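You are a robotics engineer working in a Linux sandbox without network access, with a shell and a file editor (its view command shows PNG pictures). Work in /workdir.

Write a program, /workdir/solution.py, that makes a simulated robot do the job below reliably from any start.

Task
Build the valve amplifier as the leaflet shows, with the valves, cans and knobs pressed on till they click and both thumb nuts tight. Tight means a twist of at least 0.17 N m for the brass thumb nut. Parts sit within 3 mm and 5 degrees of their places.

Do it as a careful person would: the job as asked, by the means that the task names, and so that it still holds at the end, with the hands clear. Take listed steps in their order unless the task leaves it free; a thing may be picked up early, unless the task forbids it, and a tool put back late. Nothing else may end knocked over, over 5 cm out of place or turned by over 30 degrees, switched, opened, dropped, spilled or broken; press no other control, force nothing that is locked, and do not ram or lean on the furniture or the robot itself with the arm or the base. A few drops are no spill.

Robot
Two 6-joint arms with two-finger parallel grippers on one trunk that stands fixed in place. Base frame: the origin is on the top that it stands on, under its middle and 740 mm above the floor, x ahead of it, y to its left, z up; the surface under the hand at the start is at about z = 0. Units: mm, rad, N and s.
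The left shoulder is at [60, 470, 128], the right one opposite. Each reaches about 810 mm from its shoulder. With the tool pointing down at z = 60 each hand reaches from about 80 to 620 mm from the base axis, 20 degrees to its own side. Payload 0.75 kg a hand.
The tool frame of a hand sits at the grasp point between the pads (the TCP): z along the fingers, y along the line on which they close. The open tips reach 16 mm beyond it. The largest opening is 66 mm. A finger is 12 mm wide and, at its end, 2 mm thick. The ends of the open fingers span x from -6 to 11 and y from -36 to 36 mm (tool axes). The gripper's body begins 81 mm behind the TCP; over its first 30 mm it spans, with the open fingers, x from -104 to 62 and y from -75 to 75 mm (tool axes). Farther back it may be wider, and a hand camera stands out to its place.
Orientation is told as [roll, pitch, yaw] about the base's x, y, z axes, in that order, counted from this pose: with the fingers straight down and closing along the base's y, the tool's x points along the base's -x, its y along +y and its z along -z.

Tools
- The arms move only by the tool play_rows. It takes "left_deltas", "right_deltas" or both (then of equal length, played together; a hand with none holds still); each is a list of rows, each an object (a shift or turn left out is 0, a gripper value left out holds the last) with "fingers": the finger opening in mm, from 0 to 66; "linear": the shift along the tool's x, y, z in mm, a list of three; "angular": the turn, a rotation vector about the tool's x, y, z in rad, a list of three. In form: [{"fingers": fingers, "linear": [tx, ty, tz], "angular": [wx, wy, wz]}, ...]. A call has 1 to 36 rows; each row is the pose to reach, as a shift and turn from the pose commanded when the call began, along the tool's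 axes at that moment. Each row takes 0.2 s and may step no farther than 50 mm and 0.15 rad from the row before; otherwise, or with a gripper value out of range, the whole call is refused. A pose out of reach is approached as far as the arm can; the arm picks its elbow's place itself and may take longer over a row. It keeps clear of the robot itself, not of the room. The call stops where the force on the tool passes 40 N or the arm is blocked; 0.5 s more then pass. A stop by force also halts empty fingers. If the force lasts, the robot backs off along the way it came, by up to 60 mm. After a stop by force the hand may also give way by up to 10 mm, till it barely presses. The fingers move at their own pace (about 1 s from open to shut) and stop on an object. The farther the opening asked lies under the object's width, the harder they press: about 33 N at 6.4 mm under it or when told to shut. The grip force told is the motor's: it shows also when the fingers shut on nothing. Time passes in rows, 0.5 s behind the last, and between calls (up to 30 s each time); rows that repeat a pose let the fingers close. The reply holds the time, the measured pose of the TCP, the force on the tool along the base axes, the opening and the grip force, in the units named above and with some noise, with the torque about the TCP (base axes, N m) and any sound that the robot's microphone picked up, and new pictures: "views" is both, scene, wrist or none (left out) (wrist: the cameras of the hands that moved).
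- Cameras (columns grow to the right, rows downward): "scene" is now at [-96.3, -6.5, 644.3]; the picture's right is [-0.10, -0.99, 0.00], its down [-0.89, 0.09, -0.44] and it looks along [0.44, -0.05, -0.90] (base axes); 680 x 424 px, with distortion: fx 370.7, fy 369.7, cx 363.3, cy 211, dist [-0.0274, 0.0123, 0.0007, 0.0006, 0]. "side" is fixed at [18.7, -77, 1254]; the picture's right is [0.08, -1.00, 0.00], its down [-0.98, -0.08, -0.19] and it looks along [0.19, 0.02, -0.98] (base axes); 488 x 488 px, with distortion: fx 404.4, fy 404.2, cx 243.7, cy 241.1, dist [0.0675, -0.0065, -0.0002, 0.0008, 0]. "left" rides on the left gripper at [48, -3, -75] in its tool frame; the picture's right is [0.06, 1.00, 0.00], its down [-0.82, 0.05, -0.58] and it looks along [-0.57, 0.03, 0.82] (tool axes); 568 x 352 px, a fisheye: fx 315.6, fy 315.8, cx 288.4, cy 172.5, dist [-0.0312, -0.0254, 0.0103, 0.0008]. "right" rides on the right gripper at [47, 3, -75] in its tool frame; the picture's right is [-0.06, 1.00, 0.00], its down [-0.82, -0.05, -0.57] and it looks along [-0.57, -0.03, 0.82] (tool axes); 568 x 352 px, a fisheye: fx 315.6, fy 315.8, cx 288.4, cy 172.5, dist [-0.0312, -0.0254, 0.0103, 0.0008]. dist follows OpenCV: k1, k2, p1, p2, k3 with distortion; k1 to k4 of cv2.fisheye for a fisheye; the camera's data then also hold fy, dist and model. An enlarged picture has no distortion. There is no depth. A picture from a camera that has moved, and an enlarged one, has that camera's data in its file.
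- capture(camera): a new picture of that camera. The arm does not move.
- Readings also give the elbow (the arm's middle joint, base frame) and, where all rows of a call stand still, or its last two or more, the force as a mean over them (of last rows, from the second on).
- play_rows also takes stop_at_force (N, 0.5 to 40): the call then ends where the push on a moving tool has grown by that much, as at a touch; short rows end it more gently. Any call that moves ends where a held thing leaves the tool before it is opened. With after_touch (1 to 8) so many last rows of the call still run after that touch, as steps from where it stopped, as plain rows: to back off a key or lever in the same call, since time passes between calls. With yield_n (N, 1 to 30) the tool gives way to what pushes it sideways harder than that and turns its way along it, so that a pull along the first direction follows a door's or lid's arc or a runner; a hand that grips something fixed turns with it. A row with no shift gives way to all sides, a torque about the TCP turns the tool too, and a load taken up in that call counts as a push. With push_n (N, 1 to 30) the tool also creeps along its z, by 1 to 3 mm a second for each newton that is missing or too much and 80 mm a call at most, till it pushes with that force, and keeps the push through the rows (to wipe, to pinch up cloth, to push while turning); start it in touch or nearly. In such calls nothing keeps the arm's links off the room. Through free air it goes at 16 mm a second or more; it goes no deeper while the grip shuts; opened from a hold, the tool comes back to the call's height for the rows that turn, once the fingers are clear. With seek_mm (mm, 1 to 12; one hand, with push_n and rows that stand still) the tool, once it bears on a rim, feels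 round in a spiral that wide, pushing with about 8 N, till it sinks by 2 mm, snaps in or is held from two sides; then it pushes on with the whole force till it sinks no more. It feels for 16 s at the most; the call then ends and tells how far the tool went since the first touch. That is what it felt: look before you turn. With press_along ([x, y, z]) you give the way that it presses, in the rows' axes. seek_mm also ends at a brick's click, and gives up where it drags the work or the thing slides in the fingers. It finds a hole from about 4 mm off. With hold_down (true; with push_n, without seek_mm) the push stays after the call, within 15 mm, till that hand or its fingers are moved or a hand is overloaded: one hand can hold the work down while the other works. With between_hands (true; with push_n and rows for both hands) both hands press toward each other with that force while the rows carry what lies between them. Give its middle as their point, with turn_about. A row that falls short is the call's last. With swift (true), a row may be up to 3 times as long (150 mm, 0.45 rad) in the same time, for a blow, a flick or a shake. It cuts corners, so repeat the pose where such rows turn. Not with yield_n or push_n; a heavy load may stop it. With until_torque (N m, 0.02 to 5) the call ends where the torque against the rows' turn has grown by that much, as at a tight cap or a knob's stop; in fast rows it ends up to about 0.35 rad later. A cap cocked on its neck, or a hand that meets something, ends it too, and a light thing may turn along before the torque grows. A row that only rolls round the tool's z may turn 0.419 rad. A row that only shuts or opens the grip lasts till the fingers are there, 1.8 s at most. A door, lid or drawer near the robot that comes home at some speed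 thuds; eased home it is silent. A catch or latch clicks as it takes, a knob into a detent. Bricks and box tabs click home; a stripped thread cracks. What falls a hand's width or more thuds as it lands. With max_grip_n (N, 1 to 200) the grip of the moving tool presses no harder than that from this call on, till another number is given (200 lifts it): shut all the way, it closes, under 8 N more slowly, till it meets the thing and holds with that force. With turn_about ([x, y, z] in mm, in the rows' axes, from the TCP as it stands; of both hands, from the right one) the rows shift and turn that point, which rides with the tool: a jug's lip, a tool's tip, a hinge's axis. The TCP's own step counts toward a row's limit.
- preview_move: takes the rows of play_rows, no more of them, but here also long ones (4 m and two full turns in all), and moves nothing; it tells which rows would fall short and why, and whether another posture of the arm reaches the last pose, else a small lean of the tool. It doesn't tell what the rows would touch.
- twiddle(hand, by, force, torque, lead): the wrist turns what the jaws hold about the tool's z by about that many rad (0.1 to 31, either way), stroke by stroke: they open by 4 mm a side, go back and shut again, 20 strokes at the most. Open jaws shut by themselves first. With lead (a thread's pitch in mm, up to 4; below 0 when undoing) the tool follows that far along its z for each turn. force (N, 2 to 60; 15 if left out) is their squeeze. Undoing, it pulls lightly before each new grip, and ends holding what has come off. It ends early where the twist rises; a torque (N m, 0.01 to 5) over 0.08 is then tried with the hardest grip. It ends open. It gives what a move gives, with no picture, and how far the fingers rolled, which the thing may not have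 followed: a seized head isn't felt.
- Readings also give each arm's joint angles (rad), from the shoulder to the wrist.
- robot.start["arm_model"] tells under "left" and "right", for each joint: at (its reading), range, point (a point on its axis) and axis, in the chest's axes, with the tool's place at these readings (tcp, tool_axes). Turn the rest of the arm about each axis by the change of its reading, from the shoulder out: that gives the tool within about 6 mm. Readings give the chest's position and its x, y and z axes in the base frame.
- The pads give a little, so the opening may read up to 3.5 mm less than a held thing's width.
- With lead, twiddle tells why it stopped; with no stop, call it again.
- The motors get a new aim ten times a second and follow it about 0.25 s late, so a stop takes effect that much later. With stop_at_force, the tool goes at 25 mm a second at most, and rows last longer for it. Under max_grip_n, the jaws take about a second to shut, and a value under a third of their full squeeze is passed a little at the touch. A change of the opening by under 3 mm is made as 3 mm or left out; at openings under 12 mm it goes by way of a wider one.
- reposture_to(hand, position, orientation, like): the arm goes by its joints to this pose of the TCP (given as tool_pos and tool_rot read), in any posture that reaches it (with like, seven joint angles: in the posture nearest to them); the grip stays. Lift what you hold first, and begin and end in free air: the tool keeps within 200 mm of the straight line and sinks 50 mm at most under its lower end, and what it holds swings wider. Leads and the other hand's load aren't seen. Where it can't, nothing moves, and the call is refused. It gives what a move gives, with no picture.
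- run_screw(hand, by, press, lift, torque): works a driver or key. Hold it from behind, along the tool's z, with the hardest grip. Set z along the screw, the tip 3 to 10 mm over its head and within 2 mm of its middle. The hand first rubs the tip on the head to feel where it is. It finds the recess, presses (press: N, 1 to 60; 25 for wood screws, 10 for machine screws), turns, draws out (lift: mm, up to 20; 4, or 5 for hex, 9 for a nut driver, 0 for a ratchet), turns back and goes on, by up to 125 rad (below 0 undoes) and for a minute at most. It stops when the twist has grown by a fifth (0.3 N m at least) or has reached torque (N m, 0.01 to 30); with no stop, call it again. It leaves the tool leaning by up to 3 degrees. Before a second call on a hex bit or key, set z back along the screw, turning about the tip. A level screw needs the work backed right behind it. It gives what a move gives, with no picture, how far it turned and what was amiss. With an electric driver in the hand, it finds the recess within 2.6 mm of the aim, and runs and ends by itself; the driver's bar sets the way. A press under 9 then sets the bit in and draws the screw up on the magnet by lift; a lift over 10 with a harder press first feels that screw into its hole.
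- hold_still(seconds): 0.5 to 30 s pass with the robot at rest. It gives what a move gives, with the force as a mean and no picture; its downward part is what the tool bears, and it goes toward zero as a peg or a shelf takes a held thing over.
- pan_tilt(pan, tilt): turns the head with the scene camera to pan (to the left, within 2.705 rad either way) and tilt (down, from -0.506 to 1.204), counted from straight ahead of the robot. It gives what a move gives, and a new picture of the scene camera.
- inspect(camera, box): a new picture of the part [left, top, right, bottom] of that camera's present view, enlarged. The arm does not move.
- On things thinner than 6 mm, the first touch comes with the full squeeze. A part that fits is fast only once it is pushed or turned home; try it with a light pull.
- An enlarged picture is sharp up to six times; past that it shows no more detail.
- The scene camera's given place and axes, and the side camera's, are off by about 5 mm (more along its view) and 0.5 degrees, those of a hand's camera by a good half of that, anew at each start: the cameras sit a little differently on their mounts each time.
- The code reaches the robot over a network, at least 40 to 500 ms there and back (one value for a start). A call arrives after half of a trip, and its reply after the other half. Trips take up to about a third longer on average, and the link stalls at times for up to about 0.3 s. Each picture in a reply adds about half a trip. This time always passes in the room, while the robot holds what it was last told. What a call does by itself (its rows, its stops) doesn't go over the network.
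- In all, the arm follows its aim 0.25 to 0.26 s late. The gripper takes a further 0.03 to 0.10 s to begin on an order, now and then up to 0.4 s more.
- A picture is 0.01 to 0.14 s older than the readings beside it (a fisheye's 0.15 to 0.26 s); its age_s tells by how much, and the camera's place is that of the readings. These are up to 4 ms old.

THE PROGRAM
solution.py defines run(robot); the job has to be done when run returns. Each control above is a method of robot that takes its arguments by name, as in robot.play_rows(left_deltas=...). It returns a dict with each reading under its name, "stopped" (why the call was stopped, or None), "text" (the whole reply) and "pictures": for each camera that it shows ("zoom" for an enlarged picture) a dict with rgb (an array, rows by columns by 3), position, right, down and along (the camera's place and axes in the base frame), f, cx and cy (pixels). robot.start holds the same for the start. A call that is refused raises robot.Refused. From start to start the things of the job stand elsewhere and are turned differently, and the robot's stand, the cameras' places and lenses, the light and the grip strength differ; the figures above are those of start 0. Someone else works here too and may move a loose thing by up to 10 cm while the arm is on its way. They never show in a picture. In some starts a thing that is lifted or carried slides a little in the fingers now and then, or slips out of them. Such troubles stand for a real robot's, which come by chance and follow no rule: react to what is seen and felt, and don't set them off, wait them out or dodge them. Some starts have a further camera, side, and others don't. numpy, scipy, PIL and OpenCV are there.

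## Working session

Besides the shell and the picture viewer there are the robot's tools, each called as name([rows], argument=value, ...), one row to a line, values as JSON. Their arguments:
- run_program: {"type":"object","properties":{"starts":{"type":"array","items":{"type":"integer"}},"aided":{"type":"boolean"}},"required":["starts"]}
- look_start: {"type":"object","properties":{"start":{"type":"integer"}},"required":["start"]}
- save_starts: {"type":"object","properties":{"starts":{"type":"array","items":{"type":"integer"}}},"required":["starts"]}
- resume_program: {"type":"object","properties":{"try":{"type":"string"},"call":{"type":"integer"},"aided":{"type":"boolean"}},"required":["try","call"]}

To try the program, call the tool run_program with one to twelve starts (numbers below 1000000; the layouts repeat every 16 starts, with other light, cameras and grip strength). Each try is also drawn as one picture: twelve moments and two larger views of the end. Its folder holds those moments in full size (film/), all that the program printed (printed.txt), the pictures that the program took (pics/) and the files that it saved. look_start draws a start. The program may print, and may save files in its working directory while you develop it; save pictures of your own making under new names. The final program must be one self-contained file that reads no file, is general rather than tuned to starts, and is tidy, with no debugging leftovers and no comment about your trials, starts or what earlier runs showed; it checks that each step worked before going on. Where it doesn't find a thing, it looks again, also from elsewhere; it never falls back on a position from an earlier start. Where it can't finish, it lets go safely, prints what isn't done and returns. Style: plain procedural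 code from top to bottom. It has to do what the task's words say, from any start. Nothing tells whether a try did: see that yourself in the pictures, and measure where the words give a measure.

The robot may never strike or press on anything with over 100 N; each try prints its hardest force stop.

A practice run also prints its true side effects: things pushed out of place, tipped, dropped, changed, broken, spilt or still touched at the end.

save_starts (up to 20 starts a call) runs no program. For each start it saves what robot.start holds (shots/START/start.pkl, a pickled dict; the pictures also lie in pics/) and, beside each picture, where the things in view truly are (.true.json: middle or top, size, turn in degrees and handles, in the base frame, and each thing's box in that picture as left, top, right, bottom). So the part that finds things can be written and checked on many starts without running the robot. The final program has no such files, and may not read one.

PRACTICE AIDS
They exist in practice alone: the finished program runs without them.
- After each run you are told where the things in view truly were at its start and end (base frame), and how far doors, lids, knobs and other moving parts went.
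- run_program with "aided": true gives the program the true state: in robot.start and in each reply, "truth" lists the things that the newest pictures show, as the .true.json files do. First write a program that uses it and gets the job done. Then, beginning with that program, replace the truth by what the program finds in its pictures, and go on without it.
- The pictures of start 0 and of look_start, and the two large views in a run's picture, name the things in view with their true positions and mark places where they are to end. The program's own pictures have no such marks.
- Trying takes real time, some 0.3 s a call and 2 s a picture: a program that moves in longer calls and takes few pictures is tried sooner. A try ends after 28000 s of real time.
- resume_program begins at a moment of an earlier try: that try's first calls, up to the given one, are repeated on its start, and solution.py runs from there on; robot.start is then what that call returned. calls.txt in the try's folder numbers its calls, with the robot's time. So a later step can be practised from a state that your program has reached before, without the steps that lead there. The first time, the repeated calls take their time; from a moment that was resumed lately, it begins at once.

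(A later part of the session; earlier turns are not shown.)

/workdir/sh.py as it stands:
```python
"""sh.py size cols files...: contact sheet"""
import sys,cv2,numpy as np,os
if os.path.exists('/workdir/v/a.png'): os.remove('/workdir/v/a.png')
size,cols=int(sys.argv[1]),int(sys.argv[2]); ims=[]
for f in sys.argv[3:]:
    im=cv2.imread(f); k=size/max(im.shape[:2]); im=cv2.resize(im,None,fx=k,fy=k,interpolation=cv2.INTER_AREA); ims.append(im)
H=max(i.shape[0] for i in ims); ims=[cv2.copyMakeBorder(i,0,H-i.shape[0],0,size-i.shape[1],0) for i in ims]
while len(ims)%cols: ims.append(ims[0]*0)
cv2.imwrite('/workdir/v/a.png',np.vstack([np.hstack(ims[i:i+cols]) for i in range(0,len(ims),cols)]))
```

```bash
cd /workdir && cat src/70_seat.py src/90_run.py
```

```text
# ---------------------------------------------------------------- fitting the parts

TIGHT = 0.17
WRIST_FRICTION = 0.06  # its share of the twist that is read
STROKE_START, STROKE_END = -2.6, 1.6


def clicks_home(kind):
    return kind.plugs_in or kind is KNOB


def slack(kind):
    """How far above its seat a part may rest before it is made fast."""
    return 8 if kind is NUT else 5 if kind is KNOB else 4 if kind.plugs_in else 3


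def entry_depth(kind, seat):
    """How far above its seat a part first meets what it slides into or over."""
    top = {TRANSFORMER.name: 55, SHIELD.name: 46.5 + INPUT_VALVE.height, SPACER.name: STUD_TOP, NUT.name: STUD_TOP,
           GUARD.name: 46.5 + POWER_VALVE.height, KNOB.name: SHAFT_TOP}
    return top.get(kind.name, SOCKET_Z) - seat[2, 3]


def best_turn(hand, seat):
    """The seat in the base frame, turned about its axis so that the hand has most room there."""
    held = S.arms[hand].held
    places = seat_turns(held.kind, seat)
    tools = places @ inverse(held.pose)
    motors, reach = motors_for(hand, tools), reach_at_seat(hand, tools, held.kind, seat)
    room = room_for_hand(tools, opening(hand) + 12, obstacles())
    middle = middle_of(held.kind, places[0])
    sight = apply(inverse(tools), middle + np.arange(25, 220, 8.0)[:, None] * unit(S.scene_pose[:3, 3] - middle))
    in_view = distance(sight, hand_solids(np.eye(4), opening(hand)), 15.0).min(-1)
    worth = (np.minimum(room, 12) + 0.3 * in_view - 60 * np.maximum(0.4 - reach, 0)
             - np.nan_to_num(abs(motors[:, 5] - S.arms[hand].goal[5])))
    note("turn", room[worth.argmax()], in_view[worth.argmax()], reach[worth.argmax()], motors[worth.argmax()])  # dev
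    if reach[worth.argmax()] < -0.1:
        raise Trouble(f"the {held.kind.name}'s seat is out of reach")
    return places[worth.argmax()]


def hover(hand, kind, seat):
    """Bring the held part just over its seat; gives the pose that it is to have there."""
    held, above = S.arms[hand].held, entry_depth(kind, seat) + 8
    for _ in range(4):
        place, before = best_turn(hand, seat), held.pose
        travel(hand, motors_for(hand, shift(z=above + 12) @ place @ inverse(held.pose)))
        measure_held(hand)
        if moved(kind, before, held.pose) < 4 + 0.02 * kind.half.max():
            settle(hand, shift(z=above) @ place @ inverse(held.pose))
            return place
    raise Trouble(f"the {kind.name} keeps sliding in the fingers")


def push(hand, force, rolls=np.zeros(8), **options):
    """Bear down lightly, rolling the tool to and fro by these angles."""
    down = inverse(tool_now(hand))[:3, :3] @ UNDER
    rows = S.arms[hand].aim @ np.array([from_vector([0, 0, 0, *(angle * down)]) for angle in rolls])
    play(hand, rows, push_n=force, press_along=down.tolist(), **options)


def press_till_click(hand):
    """Press straight down, harder each time. Each joint's aim is moved by its share of the load, so the tool does not stray."""
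    levers = (links(hand, motors_now(hand) + 1e-4 * np.eye(6))[2][:, 2, 3] - read_pose(hand)[2, 3]) / 1e-4
    start, load = solve_joints(hand, S.arms[hand].aim), 0.0
    for force in (20, 26, 30, 34, 37):
        if not S.clicks:
            loads = load + np.array((0.4, 0.8, 1, 1, 1, 1)) * np.clip(force - S.now[hand + "_contact_force"][2], 0, 14)
            if not play(hand, links(hand, start - np.outer(loads, levers / STIFFNESS))[2]):
                return
            load = loads[-1]
            note("pressed", force, load, S.clicks, S.now[hand + "_contact_force"], tool_now(hand)[:3, 3])  # dev
    play(hand, links(hand, start - np.outer(load * np.array((0.7, 0.4, 0.1, 0)), levers / STIFFNESS))[2])


def work_in(hand, kind, place, feel):
    """Lower the held part into its seat; with `feel`, feel for the way where it catches. Tells whether it went in."""
    held = S.arms[hand].held
    slide(hand, shift(z=slack(kind) - 6) @ place @ inverse(held.pose), stop_at_force=10)
    note("lowered", (inverse(place) @ tool_now(hand) @ held.pose)[:3, 3], str(S.now["stopped"])[:18], S.now[hand + "_contact_force"])  # dev
    wiggle = np.sin(around(12) * 2) * (0.08 if kind.is_round else 0.025)
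    for way in ({}, {"seek_mm": 3}, {"rolls": np.tile(wiggle, 2)}, {"seek_mm": 5}) if feel else ({},):
        push(hand, 8, **way)
        check_grip(hand)
        off = (inverse(place) @ tool_now(hand) @ held.pose)[:3, 3]
        note("pushed", list(way), off, str(S.now["stopped"])[:18], S.now[hand + "_contact_force"], opening(hand), S.clicks)  # dev
        if S.clicks or off[2] < slack(kind) or length(off[:2]) > 7:
            break
    return S.clicks or (-9 < off[2] < slack(kind) and length(off[:2]) < 4.5)


def roll(hand, by, step, **options):
    """Turn the last joint alone."""
    arm = S.arms[hand]
    arm.goal = arm.goal + by * np.eye(6)[5]
    return play(hand, arm.aim @ turn(Z, np.linspace(0, by, int(abs(by) / step) + 2)[1:]), **options)


def twist(hand):
    return -np.dot(S.now[hand + "_wrist_torque"], tool_now(hand)[:3, 2]) - WRIST_FRICTION


def tighten(hand):
    """Turn on in short steps for as long as the nut resists and stays in the grip; gives the greatest steady twist that it bore."""
    twists, best, width = [], 0.0, opening(hand)
    while best < 1.5 * TIGHT and (len(twists) < 6 or len(twists) < 26 and np.mean(twists[-6:]) > 0.07):
        roll(hand, 0.05, 0.03)
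        if opening(hand) < width - 1.2:
            break
        twists.append(twist(hand))
        best = np.convolve(twists, np.ones(3) / 3).max()
    note("tighten", best, np.array(twists), opening(hand))  # dev
    return best


def grip_nut(hand, tool):
    """Bring the open fingers, which are round the nut already, to this pose and shut them."""
    if off_by(hand, tool) > 2:
        settle(hand, tool, within=1.8, run_up=0.6 * RUN_UP)  # a longer one would lift the fingertips over the nut
    if off_by(hand, tool) > 3.5:
        raise Trouble("the hand does not come to rest round the thumb nut")
    set_fingers(hand, 0)
    if abs(opening(hand) - NUT.width) > 4:
        raise Trouble("the thumb nut is not on its stud")


def screw_down(hand, part, seat):
    """Run a nut that rests on its stud down the thread, stroke by stroke, till it is tight."""
    tool = shift(*part.pose[:2, 3], seat[2, 3] + NUT.grip + 2) @ DOWN
    tool = tool @ turn(Z, STROKE_START - motors_for(hand, tool)[5])
    approach(hand, tool @ shift(z=-BACK_OFF), fingers=NUT.width + 12)
    if not reach_in(hand, tool):
        raise Trouble("the fingers met something before they were round the thumb nut")
    for _ in range(20):
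        grip_nut(hand, tool)
        ran_free = roll(hand, STROKE_END - STROKE_START, 0.15, until_torque=0.17)
        note("stroke", ran_free, motors_now(hand)[5], twist(hand), tool_now(hand)[:3, 3] - tool[:3, 3], opening(hand))  # dev
        if not ran_free or twist(hand) > 0.12:
            S.tight = tighten(hand) > TIGHT + 0.02 and off_by(hand, tool) < 3.5  # lower down, the fingertips rub on the guard
        if S.tight:
            return
        set_fingers(hand, NUT.width + 12)
        reset_aim(hand)
        if off_by(hand, tool) > 3:
            settle(hand, tool @ turn(Z, S.arms[hand].goal[5] - STROKE_START), within=2.5, run_up=0.6 * RUN_UP)
        roll(hand, STROKE_START - S.arms[hand].goal[5], 0.4)
    raise Trouble("the thumb nut does not get tight")


def put_in(hand, kind, seat):
    """Put the held part in its seat, press it home where it clicks, let go and look at it."""
    for feel in (False, False, True) if kind.plugs_in else (True, True):  # a tall part swings in the fingers when it is dragged
        place = hover(hand, kind, seat)
        S.clicks = 0
        if work_in(hand, kind, place, feel):
            break
        note("MISSED", kind.name)  # dev
        push(hand, 1.5)
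        lift(hand, place[2, 3] + entry_depth(kind, seat) + 20 - (tool_now(hand) @ S.arms[hand].held.pose)[2, 3])
    else:
        raise Trouble(f"the {kind.name} does not go into its seat")
    if clicks_home(kind):
        press_till_click(hand)
    push(hand, 1.5)
    part = Record(kind=kind, pose=place, score=0.5)
    S.loose.append(part)
    let_go(hand)
    examine(hand, part)


def press_on_top(hand, part):
    """Press a part that stands loose in its seat home with the fingertips."""
    tools = shift(*part.pose[:3, 3]) @ grips([part.kind.height], around(24), (0, 0.13, 0.26, 0.39), (TIP,))
    worth = np.minimum(room_for_hand(tools, 18, obstacles(part)), 15) + 60 * np.minimum(reach_for(hand, tools), 0.3) - 20 * lean_of(tools)
    approach(hand, shift(z=20) @ tools[worth.argmax()], fingers=6)
    slide(hand, shift(z=-2) @ tools[worth.argmax()], stop_at_force=8)
    push(hand, 8)
    press_till_click(hand)
    push(hand, 1.5)


def make_fast(part, seat):
    """Screw down or press home a part that stands loose in its seat, and look at it."""
    hand = fitting_hand(part.kind, seat)
    park(other_than(hand))
    if part.kind is NUT:
        screw_down(hand, part, seat)
    else:
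        press_on_top(hand, part)
    let_go(hand)
    examine(hand, part)


def in_seat(kind, seat, high):
    """The part that has been seen in this seat, at most so high; else None."""
    for part in known(kind):
        off = inverse(S.chassis @ seat) @ part.pose
        square = kind.is_round or abs(off[1, 0]) < 0.08
        note("seat", kind.name, off[:3, 3], off[:3, 2], off[1, 0]) if length(off[:3, 3]) < 30 else 0  # dev
        if length(off[:2, 3]) < 3 and -3 < off[2, 3] < high and off[2, 2] > np.cos(0.087) and square:
            return part
    return None


# ---------------------------------------------------------------- the job

def wake(robot):
    """Start from the robot's own figures; the calibration improves on them."""
    vars(S).clear()
    S.robot, S.now, S.arms = robot, robot.start, {}
    S.chassis, S.leaflet, S.loose, S.fitted, S.tried_grips, S.mistaken = None, None, [], [], [], []
    S.attempts = S.clicks = 0
    for hand in (LEFT, RIGHT):
        mount = inverse(read_pose(hand)) @ given_pose(robot.start["pictures"][hand])
        S.arms[hand] = Record(lag=USUAL_LAG, given_mount=mount, mount_readings=[mount], held=None)
        set_errors(hand, 0 * ERROR_SIZES)
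        lose_aim(hand)


def back_off():
    """Draw the empty hands back from whatever went wrong, and park them."""
    for hand in (RIGHT, LEFT):
        if not S.arms[hand].held and abs(S.arms[hand].goal - PARKED).max() > 0.01:
            let_go(hand)
            park(hand)


def keep_trying(action, tries):
    """Carry out an action; after each trouble, back off and try again. Tells whether it worked."""
    for attempt in range(tries):
        try:
            if attempt:
                back_off()
            action(again=attempt > 0)
            return True
        except Exception as trouble:
            print(f"Trouble: {trouble}")
            note("TROUBLE", trouble, "" if isinstance(trouble, Trouble) else "CRASH " + traceback.format_exc()[-900:]); snap(f"t{S.attempts}")  # dev
            S.attempts += 1
            if isinstance(trouble, Hopeless):
                break
    return False


def get_ready(again):
    for hand in (LEFT, RIGHT):
        park(hand)
    calibrate()
    survey()


def is_fast(kind):
    return S.clicks > 0 if clicks_home(kind) else S.tight or kind is not NUT


def next_step(again):
    """Fit the leaflet's next part, and see that it sits as it should."""
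    kind, seat = STEPS[len(S.fitted)]
    if not again:
        S.lost_at, S.clicks, S.tight, S.tried_in_seat = (S.chassis @ seat)[:3, 3], 0, False, False
    elif not holder():
        find_again(kind)
    if holder() or S.tried_in_seat or not in_seat(kind, seat, slack(kind)):
        S.tried_in_seat = False
        put_in(fetch(kind, seat), kind, seat)
    part = in_seat(kind, seat, slack(kind))
    if part and not is_fast(kind):
        S.tried_in_seat = kind is not NUT
        make_fast(part, seat)
    part = in_seat(kind, seat, 4 if kind is KNOB else 3)
    if not part or not is_fast(kind):
        S.tight = False
        raise Trouble(f"the {kind.name} does not sit fast in its place")
    forget(part)
    S.fitted.append((kind, seat))


def clear_hands(again):
    back_off()
    if holder():
        set_down(holder(), None)
    back_off()


def run(robot):
    wake(robot)
    going = keep_trying(get_ready, 3)
    while going and len(S.fitted) < len(STEPS):
        note("=====", len(S.fitted), STEPS[len(S.fitted)][0].name); snap(f"s{len(S.fitted)}")  # dev
        going = keep_trying(next_step, 10)
    keep_trying(clear_hands, 4)
    if len(S.fitted) < len(STEPS):
        print("Not fitted: " + ", ".join(kind.name for kind, _ in STEPS[len(S.fitted):]) + ".")
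```

```bash
cd /workdir && cat dev.py | head -150; cat mkres.py; cat lc.sh; cat lg.sh; cat build.py
```

```text
"""dev wrapper: logging, state snapshots"""
import os; os.environ['OPENBLAS_NUM_THREADS']='1'
import sys,pickle,time,copy,numpy as np,cv2,re,traceback
cv2.setNumThreads(1)
sys.path.insert(0,'/workdir')
import amp
from amp import S
np.set_printoptions(precision=2,suppress=True,linewidth=220)
N=[0]; LOG=[None]; T0=time.time()
def fmt(a): return '%.2f'%a if isinstance(a,(float,np.floating)) else str(a)
def note(*a):
    if LOG[0] is None: print(*map(fmt,a)); return
    LOG[0].write('[%d %.0fs] '%(N[0],S.now['clock'])+' '.join(map(fmt,a))+'\n'); LOG[0].flush()
amp.SEARCH_LIMIT=[9999]; amp.note=note; amp.traceback=traceback; amp.print=lambda *a: note('PRINT',*a)
BY={k.name:k for k in amp.KINDS}
LIMIT=[1100]; CHAOS=[]; HAZARD=[1/35]; RND=np.random.default_rng()
READ=re.compile(r'^(clock|left_|right_|chest|head pan|truth|(left|right) joints allow)')
def extra(r): return ' | '.join(l for l in r['text'].split('\n') if not READ.match(l) and l!=r['stopped'])
class Wrap:
    def __init__(s,robot,start=None): s.r=robot; s.start=start or robot.start; s.Refused=robot.Refused; s.f=open('acts.txt','w'); s.truth=robot.start.get('truth')
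    def __getattr__(s,name):
        def call(**k):
            h='left' if 'left_deltas' in k else 'right'
            if name=='play_rows' and CHAOS and S.arms[h].held and len(S.fitted) in CHAOS and set(k)=={h+'_deltas'} and 'fingers' not in k[h+'_deltas'][0] and S.now[h+'_gripper_force']>15 and not (S.arms[h].held.kind.plugs_in and len(k[h+'_deltas'])in(4,6) and S.now[h+'_contact_force'][2]>4):
                rows=k[h+'_deltas']; hit=np.flatnonzero(RND.random(len(rows))<HAZARD[0])
                if len(hit):
                    CHAOS.remove(len(S.fitted)); rows=[dict(r) for r in rows[:hit[0]+2]]; rows[hit[0]]['fingers']=min(S.now[h+'_gripper_width']+9,66)
                    plain(**{h+'_deltas':rows}); r=dict(plain(**{h+'_deltas':[{'fingers':0.}]})); r['stopped']='fake: the held thing left the tool'
                    note('CHAOS',S.arms[h].held.kind.name,h,r[h+'_tool_pos']); return r
            return plain(**k)
        def plain(**k):
            if time.process_time()>LIMIT[0]: raise KeyboardInterrupt('cpu limit')
            try: r=getattr(s.r,name)(**k)
            except s.r.Refused as e: s.f.write(f'REFUSED {name} {e}\n'); s.f.flush(); raise
            N[0]+=1
            if r.get('truth'): s.truth=r['truth']
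            h=k.get('hand') or ('left' if 'left_deltas' in k else 'right')
            kk={a:(len(b) if 'deltas' in a else b) for a,b in k.items() if a not in('position','orientation','like')}
            if h+'_deltas' in k and 'fingers' in k[h+'_deltas'][0]: kk['fingers']=round(k[h+'_deltas'][0]['fingers'],1)
            t=f"{N[0]} {name} {kk}"
            if h+'_tool_pos' in r: t+=f" t={r['clock']} p={r[h+'_tool_pos']} F={r[h+'_contact_force']} w={r[h+'_gripper_width']} g={r[h+'_gripper_force']} stop={str(r['stopped'])[:75]} {extra(r)}"
            s.f.write(t+'\n'); s.f.flush()
            return r
        return call
def begin(robot):
    LOG[0]=open('log.txt','w'); return Wrap(robot)
def strip(r): return {k:v for k,v in r.items() if k!='pictures'}
def snap(name):
    d={k:v for k,v in vars(S).items() if k not in('robot','overview')}; d['now']=strip(d['now'])
    pickle.dump((N[0],d,S.robot.start),open(f'{name}.pkl','wb')); note('snapshot',name,N[0])
def restore(path,robot=None):
    N[0],d,start=pickle.load(open(path,'rb')); vars(S).update(d)
    for p in S.loose+[a.held for a in S.arms.values() if a.held]: p.kind=BY[p.kind.name]
    for k,v in dict(tried_grips=[],clicks=0,mistaken=[],tight=False,tried_in_seat=False).items(): vars(S).setdefault(k,v)
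    S.fitted=[(BY[k.name],s) for k,s in S.fitted]
    if robot: LOG[0]=open('log.txt','w'); S.robot=Wrap(robot,start)
    else: S.robot=amp.Record(start=start)
def keep(name,obj): pickle.dump(obj,open(name+'.pkl','wb'))

def crop(view,pts,size=220,margin=12,gam=.75,marks=()):
    px=amp.project(view,pts); m=margin*amp.pixels_per_mm(view,np.mean(pts,0))
    lo,hi=np.maximum(px.min(0)-m,0),np.minimum(px.max(0)+m,view.rgb.shape[1::-1]); k=size/max((hi-lo).max(),9); lo=(lo+hi)/2-size/2/k
    im=cv2.GaussianBlur(view.rgb,(0,0),max(.4/k,.1)) if k<1 else view.rgb
    im=cv2.warpAffine(im,np.c_[k*np.eye(2),-k*lo],(size,size),flags=cv2.INTER_CUBIC); im=(255*np.clip(im/220,0,1)**gam).astype(np.uint8)
    for P,col in marks:
        if len(P):
            for p in (amp.project(view,P)-lo)*k: cv2.circle(im,tuple(int(np.clip(a,-999,9999)*16) for a in p),13,col,-1,cv2.LINE_AA,4)
    return im
def line(view,pieces,pose):
    v=amp.Record(**vars(view)); v.tint=view.rgb; v.covers=[amp.silhouette(v,p) for p in v.hidden_by]; return amp.apply(pose,amp.outline(v,pieces,pose).points)
def draw(view,kind,pose,size=220,margin=10,text=''):
    im=crop(view,amp.apply(pose,np.concatenate([p.points for p in kind.shape])),size,margin,marks=[(line(view,kind.shape,pose),(0,255,0))])
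    cv2.putText(im,text,(2,12),0,.45,(255,0,255)); return im
import os
def seen(name,views,kind,pose):
    if LOG[0] is None or pose is None: return
    os.makedirs('seen',exist_ok=True)
    for i,v in enumerate(views):
        cv2.imwrite(f'seen/{N[0]:04d}_{name}{i}.jpg',draw(v,kind,pose,300,14,f'{N[0]} {name} {v.camera}')[...,::-1])
    pickle.dump(([amp.Record(**{**vars(v),'rgb':cv2.imencode('.jpg',v.rgb,[1,97])[1]}) for v in views],kind.name,pose,S.white,getattr(S,'table_tint',None)),open(f'seen/{N[0]:04d}_{name}.pkl','wb'))
amp.seen=seen; amp.snap=snap
def unseen(path):
    views,name,pose,S.white,S.table_tint=pickle.load(open(path,'rb'))
    for v in views: v.rgb=cv2.imdecode(v.rgb,1)
    return views,BY[name],pose
def truth(name,near=None):
    ts=[t for t in S.robot.truth or [] if name in t['name']]
    if near is not None and ts:
        d=S.chassis0[:3,3]-[*S.robot.start['truth'][0]['centre'][:2],0]; ts=[min(ts,key=lambda t:amp.length(t['centre']+d-near))]
    return [(t['centre'],t['tilt']) for t in ts]
TOSS=[]; TOSS_LEAN=[1.1]; _hover=amp.hover
def hover(hand,kind,seat):
    from amp import shift,turn,Y,Z,DOWN,motors_for,joint_room,tool_now,obstacles,room_on_the_way,travel,set_fingers,opening
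    if len(S.fitted) not in TOSS: return _hover(hand,kind,seat)
    TOSS.remove(len(S.fitted)); a=tool_now(hand)[:3,3]; b=(S.chassis@seat)[:3,3]
    for i in range(500):
        p=a+(b-a)*RND.uniform(0.1,0.9)+RND.normal(0,15,3); p[2]=RND.uniform(70,120)+kind.grip*.5+i*.3
        t=shift(*p)@turn(Z,RND.uniform(0,6.3))@turn(Y,RND.uniform(.4,1)*TOSS_LEAN[0])@DOWN@turn(Z,RND.uniform(0,6.3))
        q=motors_for(hand,t)
        if joint_room(q)>.05 and room_on_the_way(hand,t,obstacles())>15: break
    travel(hand,q); held=S.arms[hand].held; S.arms[hand].held=None
    set_fingers(hand,min(opening(hand)+12,66)); set_fingers(hand,0); S.arms[hand].held=held
    note('CHAOS',kind.name,hand,p.tolist()); amp.lose_hold(hand)
amp.hover=hover
LAST=[18]
"""mkres.py run snap [last] : writes solution.py resuming there; mkres.py fresh"""
import sys,pickle,os,shutil,time
sys.path.insert(0,'/workdir'); import amp
head='''import sys,os; sys.path.insert(0,'/workdir'); print('numpy' in sys.modules) if 'numpy' in sys.modules else 0; os.environ['OPENBLAS_NUM_THREADS']='1'
import amp
from dev import *; from amp import *
import dev,cProfile
def run(robot):
    prof=cProfile.Profile(); prof.enable() if %s else 0
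    try:
'''+''.join('        '+l+'\n' for l in os.environ.get('PRE','').split(';;') if l)
tail='''    except BaseException: note('CRASH',traceback.format_exc()[-1200:])
    note('END',len(S.fitted),'real',time.time()-T0,'cpu',time.process_time())
    prof.disable(); prof.dump_stats('prof')
'''
if sys.argv[1]=='fresh': body='        amp.run(begin(robot))\n'
elif sys.argv[1]=='chaos': body='''        amp.wake(begin(robot)); dev.LIMIT[0]=1500
        going=keep_trying(get_ready,3)
        while going and len(S.fitted)<dev.LAST[0]:
            note("=====", len(S.fitted), STEPS[len(S.fitted)][0].name); snap(f"s{len(S.fitted)}")
            if not keep_trying(amp.next_step,6):
                note('TROUBLE FAILED STEP',len(S.fitted)); keep_trying(clear_hands,4); S.fitted.append(STEPS[len(S.fitted)])
                going=S.fitted[-1][0] not in (SPACER,GUARD)
        keep_trying(clear_hands,4)
'''
else:
    run,sn=sys.argv[1:3]
    body=f'''        restore('/workdir/runs/{run}/{sn}.pkl',robot)
        going=True
        if '{sn}'[0]=='t':
            S.attempts+=1; back_off(); going=keep_trying(lambda again: amp.next_step(True),10)
        while going and len(S.fitted)<{sys.argv[3] if len(sys.argv)>3 else 18}:
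            note("=====", len(S.fitted), STEPS[len(S.fitted)][0].name); snap(f"s{{len(S.fitted)}}")
            going=keep_trying(amp.next_step,10)
        keep_trying(clear_hands,4)
'''
    print('call',pickle.load(open(f'/workdir/runs/{run}/{sn}.pkl','rb'))[0])
open('/workdir/solution.py','w').write(head%('PROF' in os.environ)+body+tail)
#!/bin/bash
# compact log: lc.sh RUN START from to
./lg.sh $1 $2 $3 $4 "travel\|snap\|PRINT\|survey\|reached\|last look\|turn ${5:+\|$5}" ${6:-150} | sed 's/^\[\([0-9]*\) [0-9]*s\]/\1/' | awk '{ if ($2=="settle") {n++; s=$1" "$2" "$4" "$5" "$6" "$7} else { if (n) print s, "x" n; n=0; if ($0!=p) print; p=$0 } }'
#!/bin/bash
# lg.sh RUN START from to [filter]
awk -v a=$3 -v b=$4 '{ if (match($0,/^\[[0-9]+ /)) n=substr($0,2,RLENGTH-2)+0; if (n>=a && n<=b) print }' runs/$1_start$2/log.txt | grep -v "${5:-settle\|snapshot}" | cut -c1-${6:-200} | sed 's/  */ /g'
import glob,sys,re
text=''.join(open(f).read() for f in sorted(glob.glob('/workdir/src/*.py')))
open('/workdir/amp.py','w').write(text)
if 'final' in sys.argv:
    open('/workdir/solution.py','w').write(''.join(l for l in text.splitlines(True) if not l.rstrip().endswith('# dev')).rstrip()+'\n')
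```

```bash
cd /workdir && ./lc.sh 038 87 300 470 | cut -c1-260 | head -70
```

```text
303 examined capacitor can 0.59 62.12 3 [384.48 -47.55 81.8 ] [ 0.29 -0.36 -0.2 ] [-0.01 0. 1. ]
303 seat capacitor can [ 0.51 0.53 -0.2 ] [-0. -0.01 1. ] 1.00
303 ===== 4 capacitor can
310 examined capacitor can 0.36 31.36 3 [728.2 391.02 20.41] [-0.1 -1.21 2.1 ] [-0.56 0.82 -0.11]
312 grip left to move it 51.00 lean 1.57 0.60 room -11.99 -11.99 -11.99 cost 25.59 reach 0.31 554.15
315 nudge left 0 room -10.00 gain 0.00 way [-0.56 0.83 0. ] 3.00 tip 4.00 -0.35 -0.30 0.00 gap -95.33
315 TROUBLE there is no room to grip the capacitor can 
319 chassis [ 0.03 0.14 -0.01] 21 21
334 examined capacitor can 0.51 55.27 3 [728.94 392.65 17.56] [-4.35 -0.04 2.56] [-0.63 0.78 -0.03]
340 examined capacitor can 0.43 40.59 3 [728.09 392.44 18.87] [-0.85 -0.21 1.31] [-0.64 0.77 0.01]
342 grip left to move it 42.99 lean 1.37 0.62 room -10.97 -10.97 -10.97 cost 26.69 reach 0.31 552.49
345 nudge left 0 room -10.00 gain 0.00 way [-0.64 0.77 0. ] 3.00 tip 4.00 -0.35 -0.30 0.00 gap -99.61
345 TROUBLE there is no room to grip the capacitor can 
349 chassis [ 0.03 0.14 -0.01] 20 20
364 examined capacitor can 0.49 51.46 3 [728.48 391.96 18.01] [-4.78 -0.79 3.01] [-0.62 0.78 -0.03]
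370 examined capacitor can 0.43 41.97 3 [728.26 392.39 18.96] [-0.22 0.44 0.95] [-0.62 0.78 -0.03]
372 grip left to move it 42.99 lean 1.37 0.63 room -12.17 -12.17 -12.17 cost 26.77 reach 0.34 546.24
375 nudge left 0 room -10.00 gain 0.00 way [-0.62 0.78 0. ] 3.00 tip 4.00 -0.35 -0.30 0.00 gap -98.38
375 TROUBLE there is no room to grip the capacitor can 
379 chassis [ 0.03 0.14 -0.01] 21 21
394 examined capacitor can 0.53 62.06 3 [728.32 392.56 18.01] [-4.95 -0.08 3.01] [-0.63 0.78 -0.03]
400 examined capacitor can 0.59 75.71 3 [728.59 392.72 18.12] [0.27 0.16 0.11] [-0.62 0.78 -0.04]
402 grip left to hand it over 27.99 lean 1.37 0.63 room -19.41 -19.41 -18.48 cost 6.19 reach 0.29 556.86
405 nudge left 0 room -10.00 gain 0.00 way [-0.62 0.78 0. ] 3.00 tip 4.00 -0.35 -0.30 0.00 gap -98.76
405 TROUBLE there is no room to grip the capacitor can 
409 chassis [ 0.03 0.14 -0.01] 21 21
424 examined capacitor can 0.50 55.74 3 [728.66 392.29 17.94] [-4.63 -0.48 2.95] [-0.63 0.77 -0.02]
430 examined capacitor can 0.39 34.99 3 [729.04 392.83 17.07] [ 0.38 0.55 -0.88] [-0.69 0.72 0.09]
432 grip left to move it 57.99 lean 1.37 0.59 room -14.29 -14.29 -14.29 cost 26.55 reach 0.29 557.57
435 nudge left 0 room -10.00 gain 0.00 way [-0.69 0.72 0. ] 3.00 tip 4.00 -0.35 -0.30 0.00 gap -104.15
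435 TROUBLE there is no room to grip the capacitor can 
439 chassis [ 0.03 0.14 -0.01] 20 20
454 examined capacitor can 0.54 60.29 3 [728.86 392.22 17.72] [-4.5 -0.38 2.72] [-0.63 0.78 -0.02]
460 examined capacitor can 0.42 39.16 3 [729.61 392.61 16.31] [ 0.75 0.39 -1.41] [-0.63 0.78 -0.01]
462 grip left to move it 29.90 lean 1.17 0.56 room -24.04 -24.04 -24.04 cost 27.33 reach 0.29 558.89
465 nudge left 0 room -10.00 gain 0.00 way [-0.63 0.78 0. ] 3.00 tip 4.00 -0.35 -0.30 0.00 gap -100.14
465 TROUBLE there is no room to grip the capacitor can 
465 TROUBLE FAILED STEP 4
468 ===== 5 power valve
```

```bash
cd /workdir && ./lc.sh 038 93 425 590 | cut -c1-220 | head -70; echo; ./lc.sh 038 89 100 160 | cut -c1-220 | head -30
```

```text
430 examined power valve 0.54 60.59 3 [249.1 -31.18 91.44] [-0.19 -0.45 0.44] [-0. 0. 1.]
430 seat power valve [ 0.47 -0.04 0.44] [-0. -0. 1.] 1.00
430 ===== 6 power valve
437 examined power valve 0.28 19.16 3 [135.3 263.98 13.1 ] [ 0.8 -2.09 -2.39] [-0.53 0.85 0. ]
437 TROUBLE the power valve is not where it was thought to be 
441 chassis [ 0.01 0.1 -0.01] 22 22
456 examined power valve 0.32 31.94 3 [135.92 263.58 13.97] [ 1.5 -2.6 -1.53] [-0.54 0.84 -0.05]
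462 examined power valve 0.40 56.41 3 [135.96 263.86 13.94] [ 0.04 0.28 -0.03] [-0.53 0.84 -0.01]
464 grip left to hand it over 21.00 lean 1.57 0.01 room 54.00 30.00 30.00 cost 1.14 reach 0.47 233.45
469 settle [0.36 0.22 0.95] [-3.64 x4
474 closed left 29.50 [-20.67 -0.18 10.09]
475 meeting 675 [381. 111.89 112.64] [-0.58 -0.58 -0.57] [ 0.56 0.23 -0.8 ] gap 22.95 room 39.55 0.46 1.43
477 CHAOS power valve left [338.6, 106.1, 120.9]
477 TROUBLE the power valve slipped out of the left hand 
482 chassis [ 0.01 0.1 -0.01] 22 22
497 examined power valve 0.31 32.73 3 [285.92 69.53 15.46] [ 0.84 -1.51 -0.05] [-1. -0.08 -0.02]
503 examined power valve 0.28 24.51 3 [286.36 69.34 15.4 ] [ 0.44 -0.19 -0.05] [-1. -0.09 -0.03]
503 TROUBLE the power valve is not where it was thought to be 
507 chassis [ 0.01 0.1 -0.01] 22 22
522 examined power valve 0.31 31.76 3 [286.19 69.51 14.72] [ 1.11 -1.52 -0.78] [-0.99 -0.09 -0.05]
528 examined power valve 0.30 28.25 3 [286.72 68.94 14.41] [ 0.54 -0.58 -0.31] [-0.99 -0.09 -0.05]
528 TROUBLE the power valve is not where it was thought to be 
532 chassis [ 0.01 0.1 -0.01] 22 22
547 examined power valve 0.33 36.33 3 [286.32 69.06 14.94] [ 1.24 -1.99 -0.56] [-1. -0.09 -0.03]
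553 examined power valve 0.31 32.01 3 [286.47 69.1 15.05] [0.14 0.04 0.11] [-1. -0.08 -0.01]
555 grip left to hand it over 36.00 lean 1.57 0.39 room -6.42 -7.00 -7.00 cost 4.16 reach 0.25 381.07
558 nudge left 0 room -3.04 gain 0.00 way [-1. -0.08 0. ] 3.00 tip 4.00 -0.35 -0.30 0.00 gap -5.59
558 TROUBLE there is no room to grip the power valve 
562 chassis [ 0. 0.09 -0.01] 22 22
577 examined power valve 0.34 37.51 3 [286.91 69.25 14.45] [ 1.83 -1.77 -1.05] [-0.99 -0.09 -0.06]
583 examined power valve 0.35 43.77 3 [286.91 68.85 14.55] [ 0. -0.41 0.1 ] [-1. -0.09 -0.04]
585 grip left to hand it over 36.00 lean 1.57 0.39 room -6.66 -7.00 -7.00 cost 4.17 reach 0.23 378.74
588 nudge left 0 room -3.75 gain 0.00 way [-1. -0.09 0. ] 3.00 tip 4.00 -0.35 -0.30 0.00 gap -5.59
588 TROUBLE there is no room to grip the power valve 
588 TROUBLE FAILED STEP 6

101 examined output transformer 0.56 117.67 14 [ 228.39 -252.71 70.35] [-0.7 -1.62 0.35] [-0. 0.01 1. ]
101 seat output transformer [-1.76 0.61 0.35] [0.01 0. 1. ] 0.01
101 ===== 1 output transformer
108 examined output transformer 0.61 136.11 14 [ 651.96 -372.19 25.36] [ 0.78 -1.34 0.36] [-0. 0.01 1. ]
110 grip right to fit it 42.00 lean 0.39 0.39 room 7.01 7.01 7.01 cost 12.92 reach 0.43 534.14
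115 settle [0.17 0.46 1.01] [-1.47 x4
120 closed right 51.90 [19.31 -0.41 39.16]
123 CHAOS output transformer right [621.4, -309.8, 235.3]
123 TROUBLE the output transformer slipped out of the right hand 
128 chassis [-0.01 -0.08 -0.01] 19 19
140 search [ 627.59 -317.69 0. ] 0 [([686.0, -444.0, 28.0], 0.63), ([717.0, -382.0, 23.0], 0.56), ([524.0, -244.0, 33.0], 0.42)]
146 examined output transformer 0.12 -14.90 14 [ 707.27 -447.71 30.67] [21.4 -3.29 3.02] [0.76 0.01 0.65]
152 examined output transformer 0.56 75.98 14 [ 717.55 -382.29 22.72] [ 0.05 -0.04 -0.28] [ 0.13 0.99 -0. ]
152 TROUBLE the output transformer is out of reach 
156 chassis [-0.01 -0.08 -0. ] 17 17
```

```bash
cd /workdir && for s in 83 84 88 90 91 92; do echo == $s; grep -h "tighten\|TROUBLE\|seat knob\|seat thumb" runs/038_start$s/log.txt | awk -F'] ' '{print}' | cut -c1-170 | tail -14; done
```

```text
== 83
[1308 2338s] TROUBLE the valve guard slipped out of the right hand 
[1436 2540s] seat thumb nut [0.16 0.61 4.75] [-0.01 -0.02  1.  ] 0.87
[1497 2687s] tighten 0.29 [0.17 0.17 0.24 0.19 0.26 0.27 0.34] 23.40
[1506 2697s] seat thumb nut [-0.06  0.83 -0.44] [-0.   -0.02  1.  ] 0.87
[1544 2759s] seat thumb nut [-0.29 -0.35  3.73] [-0.    0.01  1.  ] 0.77
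[1603 2900s] tighten 0.27 [0.15 0.19 0.21 0.22 0.25 0.27 0.29] 23.40
[1612 2911s] seat thumb nut [-0.36 -0.53 -0.56] [0.   0.01 1.  ] 1.00
[1636 2950s] TROUBLE the knob slipped out of the right hand 
[1722 3143s] seat knob [0.07 0.47 2.11] [-0.01  0.01  1.  ] 1.00
[1722 3143s] seat knob [0.07 0.47 2.11] [-0.01  0.01  1.  ] 1.00
[1741 3179s] seat knob [-0.26  0.42  0.62] [-0.01 -0.02  1.  ] 1.00
[1761 3208s] TROUBLE the knob slipped out of the right hand 
[1885 3394s] seat knob [0.07 0.32 0.91] [0.   0.01 1.  ] 1.00
[1885 3394s] seat knob [0.07 0.32 0.91] [0.   0.01 1.  ] 1.00
== 84
[1103 2159s] TROUBLE the valve guard slipped out of the right hand 
[1199 2328s] seat thumb nut [ 0.17 -0.2   4.27] [ 0. -0.  1.] 0.98
[1255 2484s] tighten 0.26 [0.2  0.2  0.25 0.23 0.3 ] 23.50
[1264 2496s] seat thumb nut [ 0.82 -0.33 -0.35] [-0. -0.  1.] 0.98
[1284 2529s] TROUBLE the thumb nut slipped out of the right hand 
[1342 2616s] seat thumb nut [0.5  0.49 4.24] [ 0.   -0.01  1.  ] 0.01
[1401 2771s] tighten 0.29 [0.12 0.16 0.22 0.19 0.2  0.34 0.33] 23.50
[1410 2783s] seat thumb nut [0.55 0.61 0.03] [ 0.   -0.01  1.  ] 0.01
[1428 2815s] TROUBLE the knob slipped out of the right hand 
[1492 2908s] seat knob [ 0.07 -0.47  1.01] [ 0.03 -0.    1.  ] 0.01
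[1492 2908s] seat knob [ 0.07 -0.47  1.01] [ 0.03 -0.    1.  ] 0.01
[1511 2938s] TROUBLE the knob slipped out of the right hand 
[1567 3023s] seat knob [-0.   -0.6   1.05] [0.02 0.01 1.  ] 0.01
[1567 3023s] seat knob [-0.   -0.6   1.05] [0.02 0.01 1.  ] 0.01
== 88
[1134 2412s] TROUBLE the thumb nut has been moved 
[1176 2486s] TROUBLE the fingers met something before they were round the thumb nut 
[1277 2680s] seat thumb nut [-0.18 -0.23  4.61] [-0. -0.  1.] 0.94
[1338 2851s] tighten 0.26 [0.17 0.19 0.19 0.2  0.24 0.27 0.27] 23.20
[1347 2866s] seat thumb nut [-0.17  0.01  0.23] [-0. -0.  1.] 0.94
[1382 2932s] seat thumb nut [ 0.1  -0.08  4.88] [-0.    0.01  1.  ] 0.34
[1441 3095s] tighten 0.29 [0.18 0.21 0.21 0.17 0.22 0.28 0.36] 23.40
[1450 3109s] seat thumb nut [ 0.04 -0.13  0.23] [-0.    0.01  1.  ] 0.34
[1468 3146s] TROUBLE the knob slipped out of the right hand 
[1494 3189s] seat knob [16.47 -3.32  0.04] [ 0.07 -0.    1.  ] -0.49
[1532 3263s] seat knob [ 0.5  -0.24  1.47] [-0.02  0.    1.  ] 1.00
[1532 3263s] seat knob [ 0.5  -0.24  1.47] [-0.02  0.    1.  ] 1.00
[1569 3332s] seat knob [ 0.08 -0.47  1.84] [0.   0.03 1.  ] 1.00
[1569 3332s] seat knob [ 0.08 -0.47  1.84] [0.   0.03 1.  ] 1.00
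== 90
[1400 2529s] seat thumb nut [-0.16  1.17  0.52] [ 0.04 -0.06  1.  ] 0.24
[1424 2571s] TROUBLE the knob slipped out of the right hand 
[1461 2628s] seat knob [-0.96  8.01 10.02] [0.51 0.86 0.08] 0.07
[1477 2652s] TROUBLE the fingers met something before they were round the knob 
[1503 2681s] seat knob [-1.14  7.87 10.56] [0.5  0.86 0.07] 0.06
[1520 2714s] TROUBLE the fingers met something before they were round the knob 
[1546 2744s] seat knob [-0.96  7.97 10.4 ] [0.51 0.86 0.08] 0.08
[1560 2767s] TROUBLE the fingers met something before they were round the knob 
[1586 2795s] seat knob [-1.16  7.61 10.62] [0.5  0.86 0.06] 0.06
[1654 2917s] seat knob [-0.36 -0.19  0.75] [ 0.02 -0.01  1.  ] 1.00
[1654 2917s] seat knob [-0.36 -0.19  0.75] [ 0.02 -0.01  1.  ] 1.00
[1676 2955s] TROUBLE the knob slipped out of the right hand 
[1796 3159s] seat knob [-0.2  -0.48  1.33] [0.   0.01 1.  ] 1.00
[1796 3159s] seat knob [-0.2  -0.48  1.33] [0.   0.01 1.  ] 1.00
== 91
[1394 2747s] TROUBLE the thumb nut slipped out of the right hand 
[1510 2932s] seat thumb nut [-0.13  0.08  4.99] [ 0.01 -0.01  1.  ] 1.00
[1569 3083s] tighten 0.26 [0.12 0.23 0.22 0.25 0.24 0.28] 23.20
[1578 3096s] seat thumb nut [-0.11 -0.16  0.67] [0. 0. 1.] 1.00
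[1601 3136s] TROUBLE the knob slipped out of the right hand 
[1638 3195s] seat knob [ 1.8  13.5  10.69] [0.7  0.71 0.09] 0.06
[1650 3216s] TROUBLE the hand met something on its way 
[1675 3248s] seat knob [ 2.11 13.7  10.23] [0.7  0.71 0.12] 0.09
[1685 3270s] TROUBLE the hand met something on its way 
[1710 3304s] seat knob [ 1.84 13.76 10.44] [0.69 0.71 0.12] 0.10
[1784 3452s] seat knob [-0.25 -0.25  1.39] [0.   0.01 1.  ] -0.17
[1784 3452s] seat knob [-0.25 -0.25  1.39] [0.   0.01 1.  ] -0.17
[1915 3683s] seat knob [-0.37 -0.38  1.82] [0.01 0.02 1.  ] 0.34
[1915 3683s] seat knob [-0.37 -0.38  1.82] [0.01 0.02 1.  ] 0.34
== 92
[828 1569s] TROUBLE the guard spacer slipped out of the right hand 
[902 1711s] TROUBLE the right hand does not hold the guard spacer as it should 
[904 1714s] TROUBLE the right hand does not hold the guard spacer as it should 
[1123 2110s] seat thumb nut [-0.51 -0.23  5.11] [ 0.   -0.01  1.  ] -0.94
[1183 2257s] tighten 0.27 [0.19 0.19 0.23 0.23 0.28 0.3 ] 23.50
[1192 2267s] seat thumb nut [-0.51 -0.47  0.79] [0. 0. 1.] -0.94
[1226 2321s] seat thumb nut [-0.09  0.07  5.21] [-0.   -0.01  1.  ] 1.00
[1281 2460s] tighten 0.26 [0.14 0.18 0.17 0.24 0.23 0.26 0.28] 23.50
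[1290 2471s] seat thumb nut [ 0.01 -0.28 -0.31] [-0. -0.  1.] 1.00
[1327 2533s] seat knob [-0.08  0.05  0.51] [0.   0.01 1.  ] 1.00
[1327 2533s] seat knob [-0.08  0.05  0.51] [0.   0.01 1.  ] 1.00
[1345 2560s] TROUBLE the knob slipped out of the right hand 
[1402 2639s] seat knob [-0.2   0.02  0.94] [0.   0.01 1.  ] 0.94
[1402 2639s] seat knob [-0.2   0.02  0.94] [0.   0.01 1.  ] 0.94
```

```bash
cd /workdir && cat wide.py | head -30; python3 sh.py 300 4 runs/038_start93/seen/0437_examine*.jpg runs/038_start93/seen/0503_examine*.jpg runs/038_start93/seen/0553_examine*.jpg runs/038_start93/seen/0462_examine*.jpg; grep -h "examined" runs/037_*/log.txt runs/038_*/log.txt | sed 's/^\[[0-9]* [0-9]*s\] //' | python3 -c "
import sys,re,collections,numpy as np
d=collections.defaultdict(list)
for l in sys.stdin:
    m=re.match(r'examined ([a-z ]+) (-?[0-9.]+) ',l)
    d[m.group(1)].append(float(m.group(2)))
for k,v in d.items(): print(k,len(v),np.percentile(v,[0,2,5,10,25,50]).round(2))
"
```

```text
"""wide.py cols size files.pkl... : whole saved views"""
import sys,glob,builtins
from dev import *
import amp
cols,size=int(sys.argv[1]),int(sys.argv[2]); ims=[]
for a in sys.argv[3:]:
    run,st,n=a.split(':')[:3]; f=sorted(glob.glob(f'runs/{run}_start{st}/seen/{int(n):04d}_*.pkl'))[0]
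    views,kind,pose=unseen(f)
    for i,v in enumerate(views):
        if a.count(':')==3 and i!=int(a[-1]): continue
        ims.append(draw(v,kind,pose,size,60,a))
while len(ims)%cols: ims.append(ims[0]*0)
cv2.imwrite('v/a.png',np.vstack([np.hstack(ims[i:i+cols]) for i in range(0,len(ims),cols)])[...,::-1])
output transformer 135 [0.12 0.43 0.48 0.5  0.54 0.56]
rectifier valve 58 [0.05 0.32 0.36 0.38 0.4  0.48]
capacitor can 132 [0.06 0.12 0.38 0.43 0.5  0.55]
power valve 138 [0.15 0.28 0.31 0.37 0.43 0.48]
input valve 125 [0.38 0.41 0.41 0.44 0.47 0.5 ]
valve shield 98 [0.1  0.41 0.52 0.54 0.59 0.64]
guard spacer 124 [0.12 0.22 0.3  0.4  0.5  0.56]
valve guard 61 [0.3  0.35 0.41 0.5  0.59 0.65]
thumb nut 167 [0.06 0.23 0.41 0.46 0.52 0.57]
knob 155 [0.01 0.17 0.23 0.4  0.5  0.56]
```

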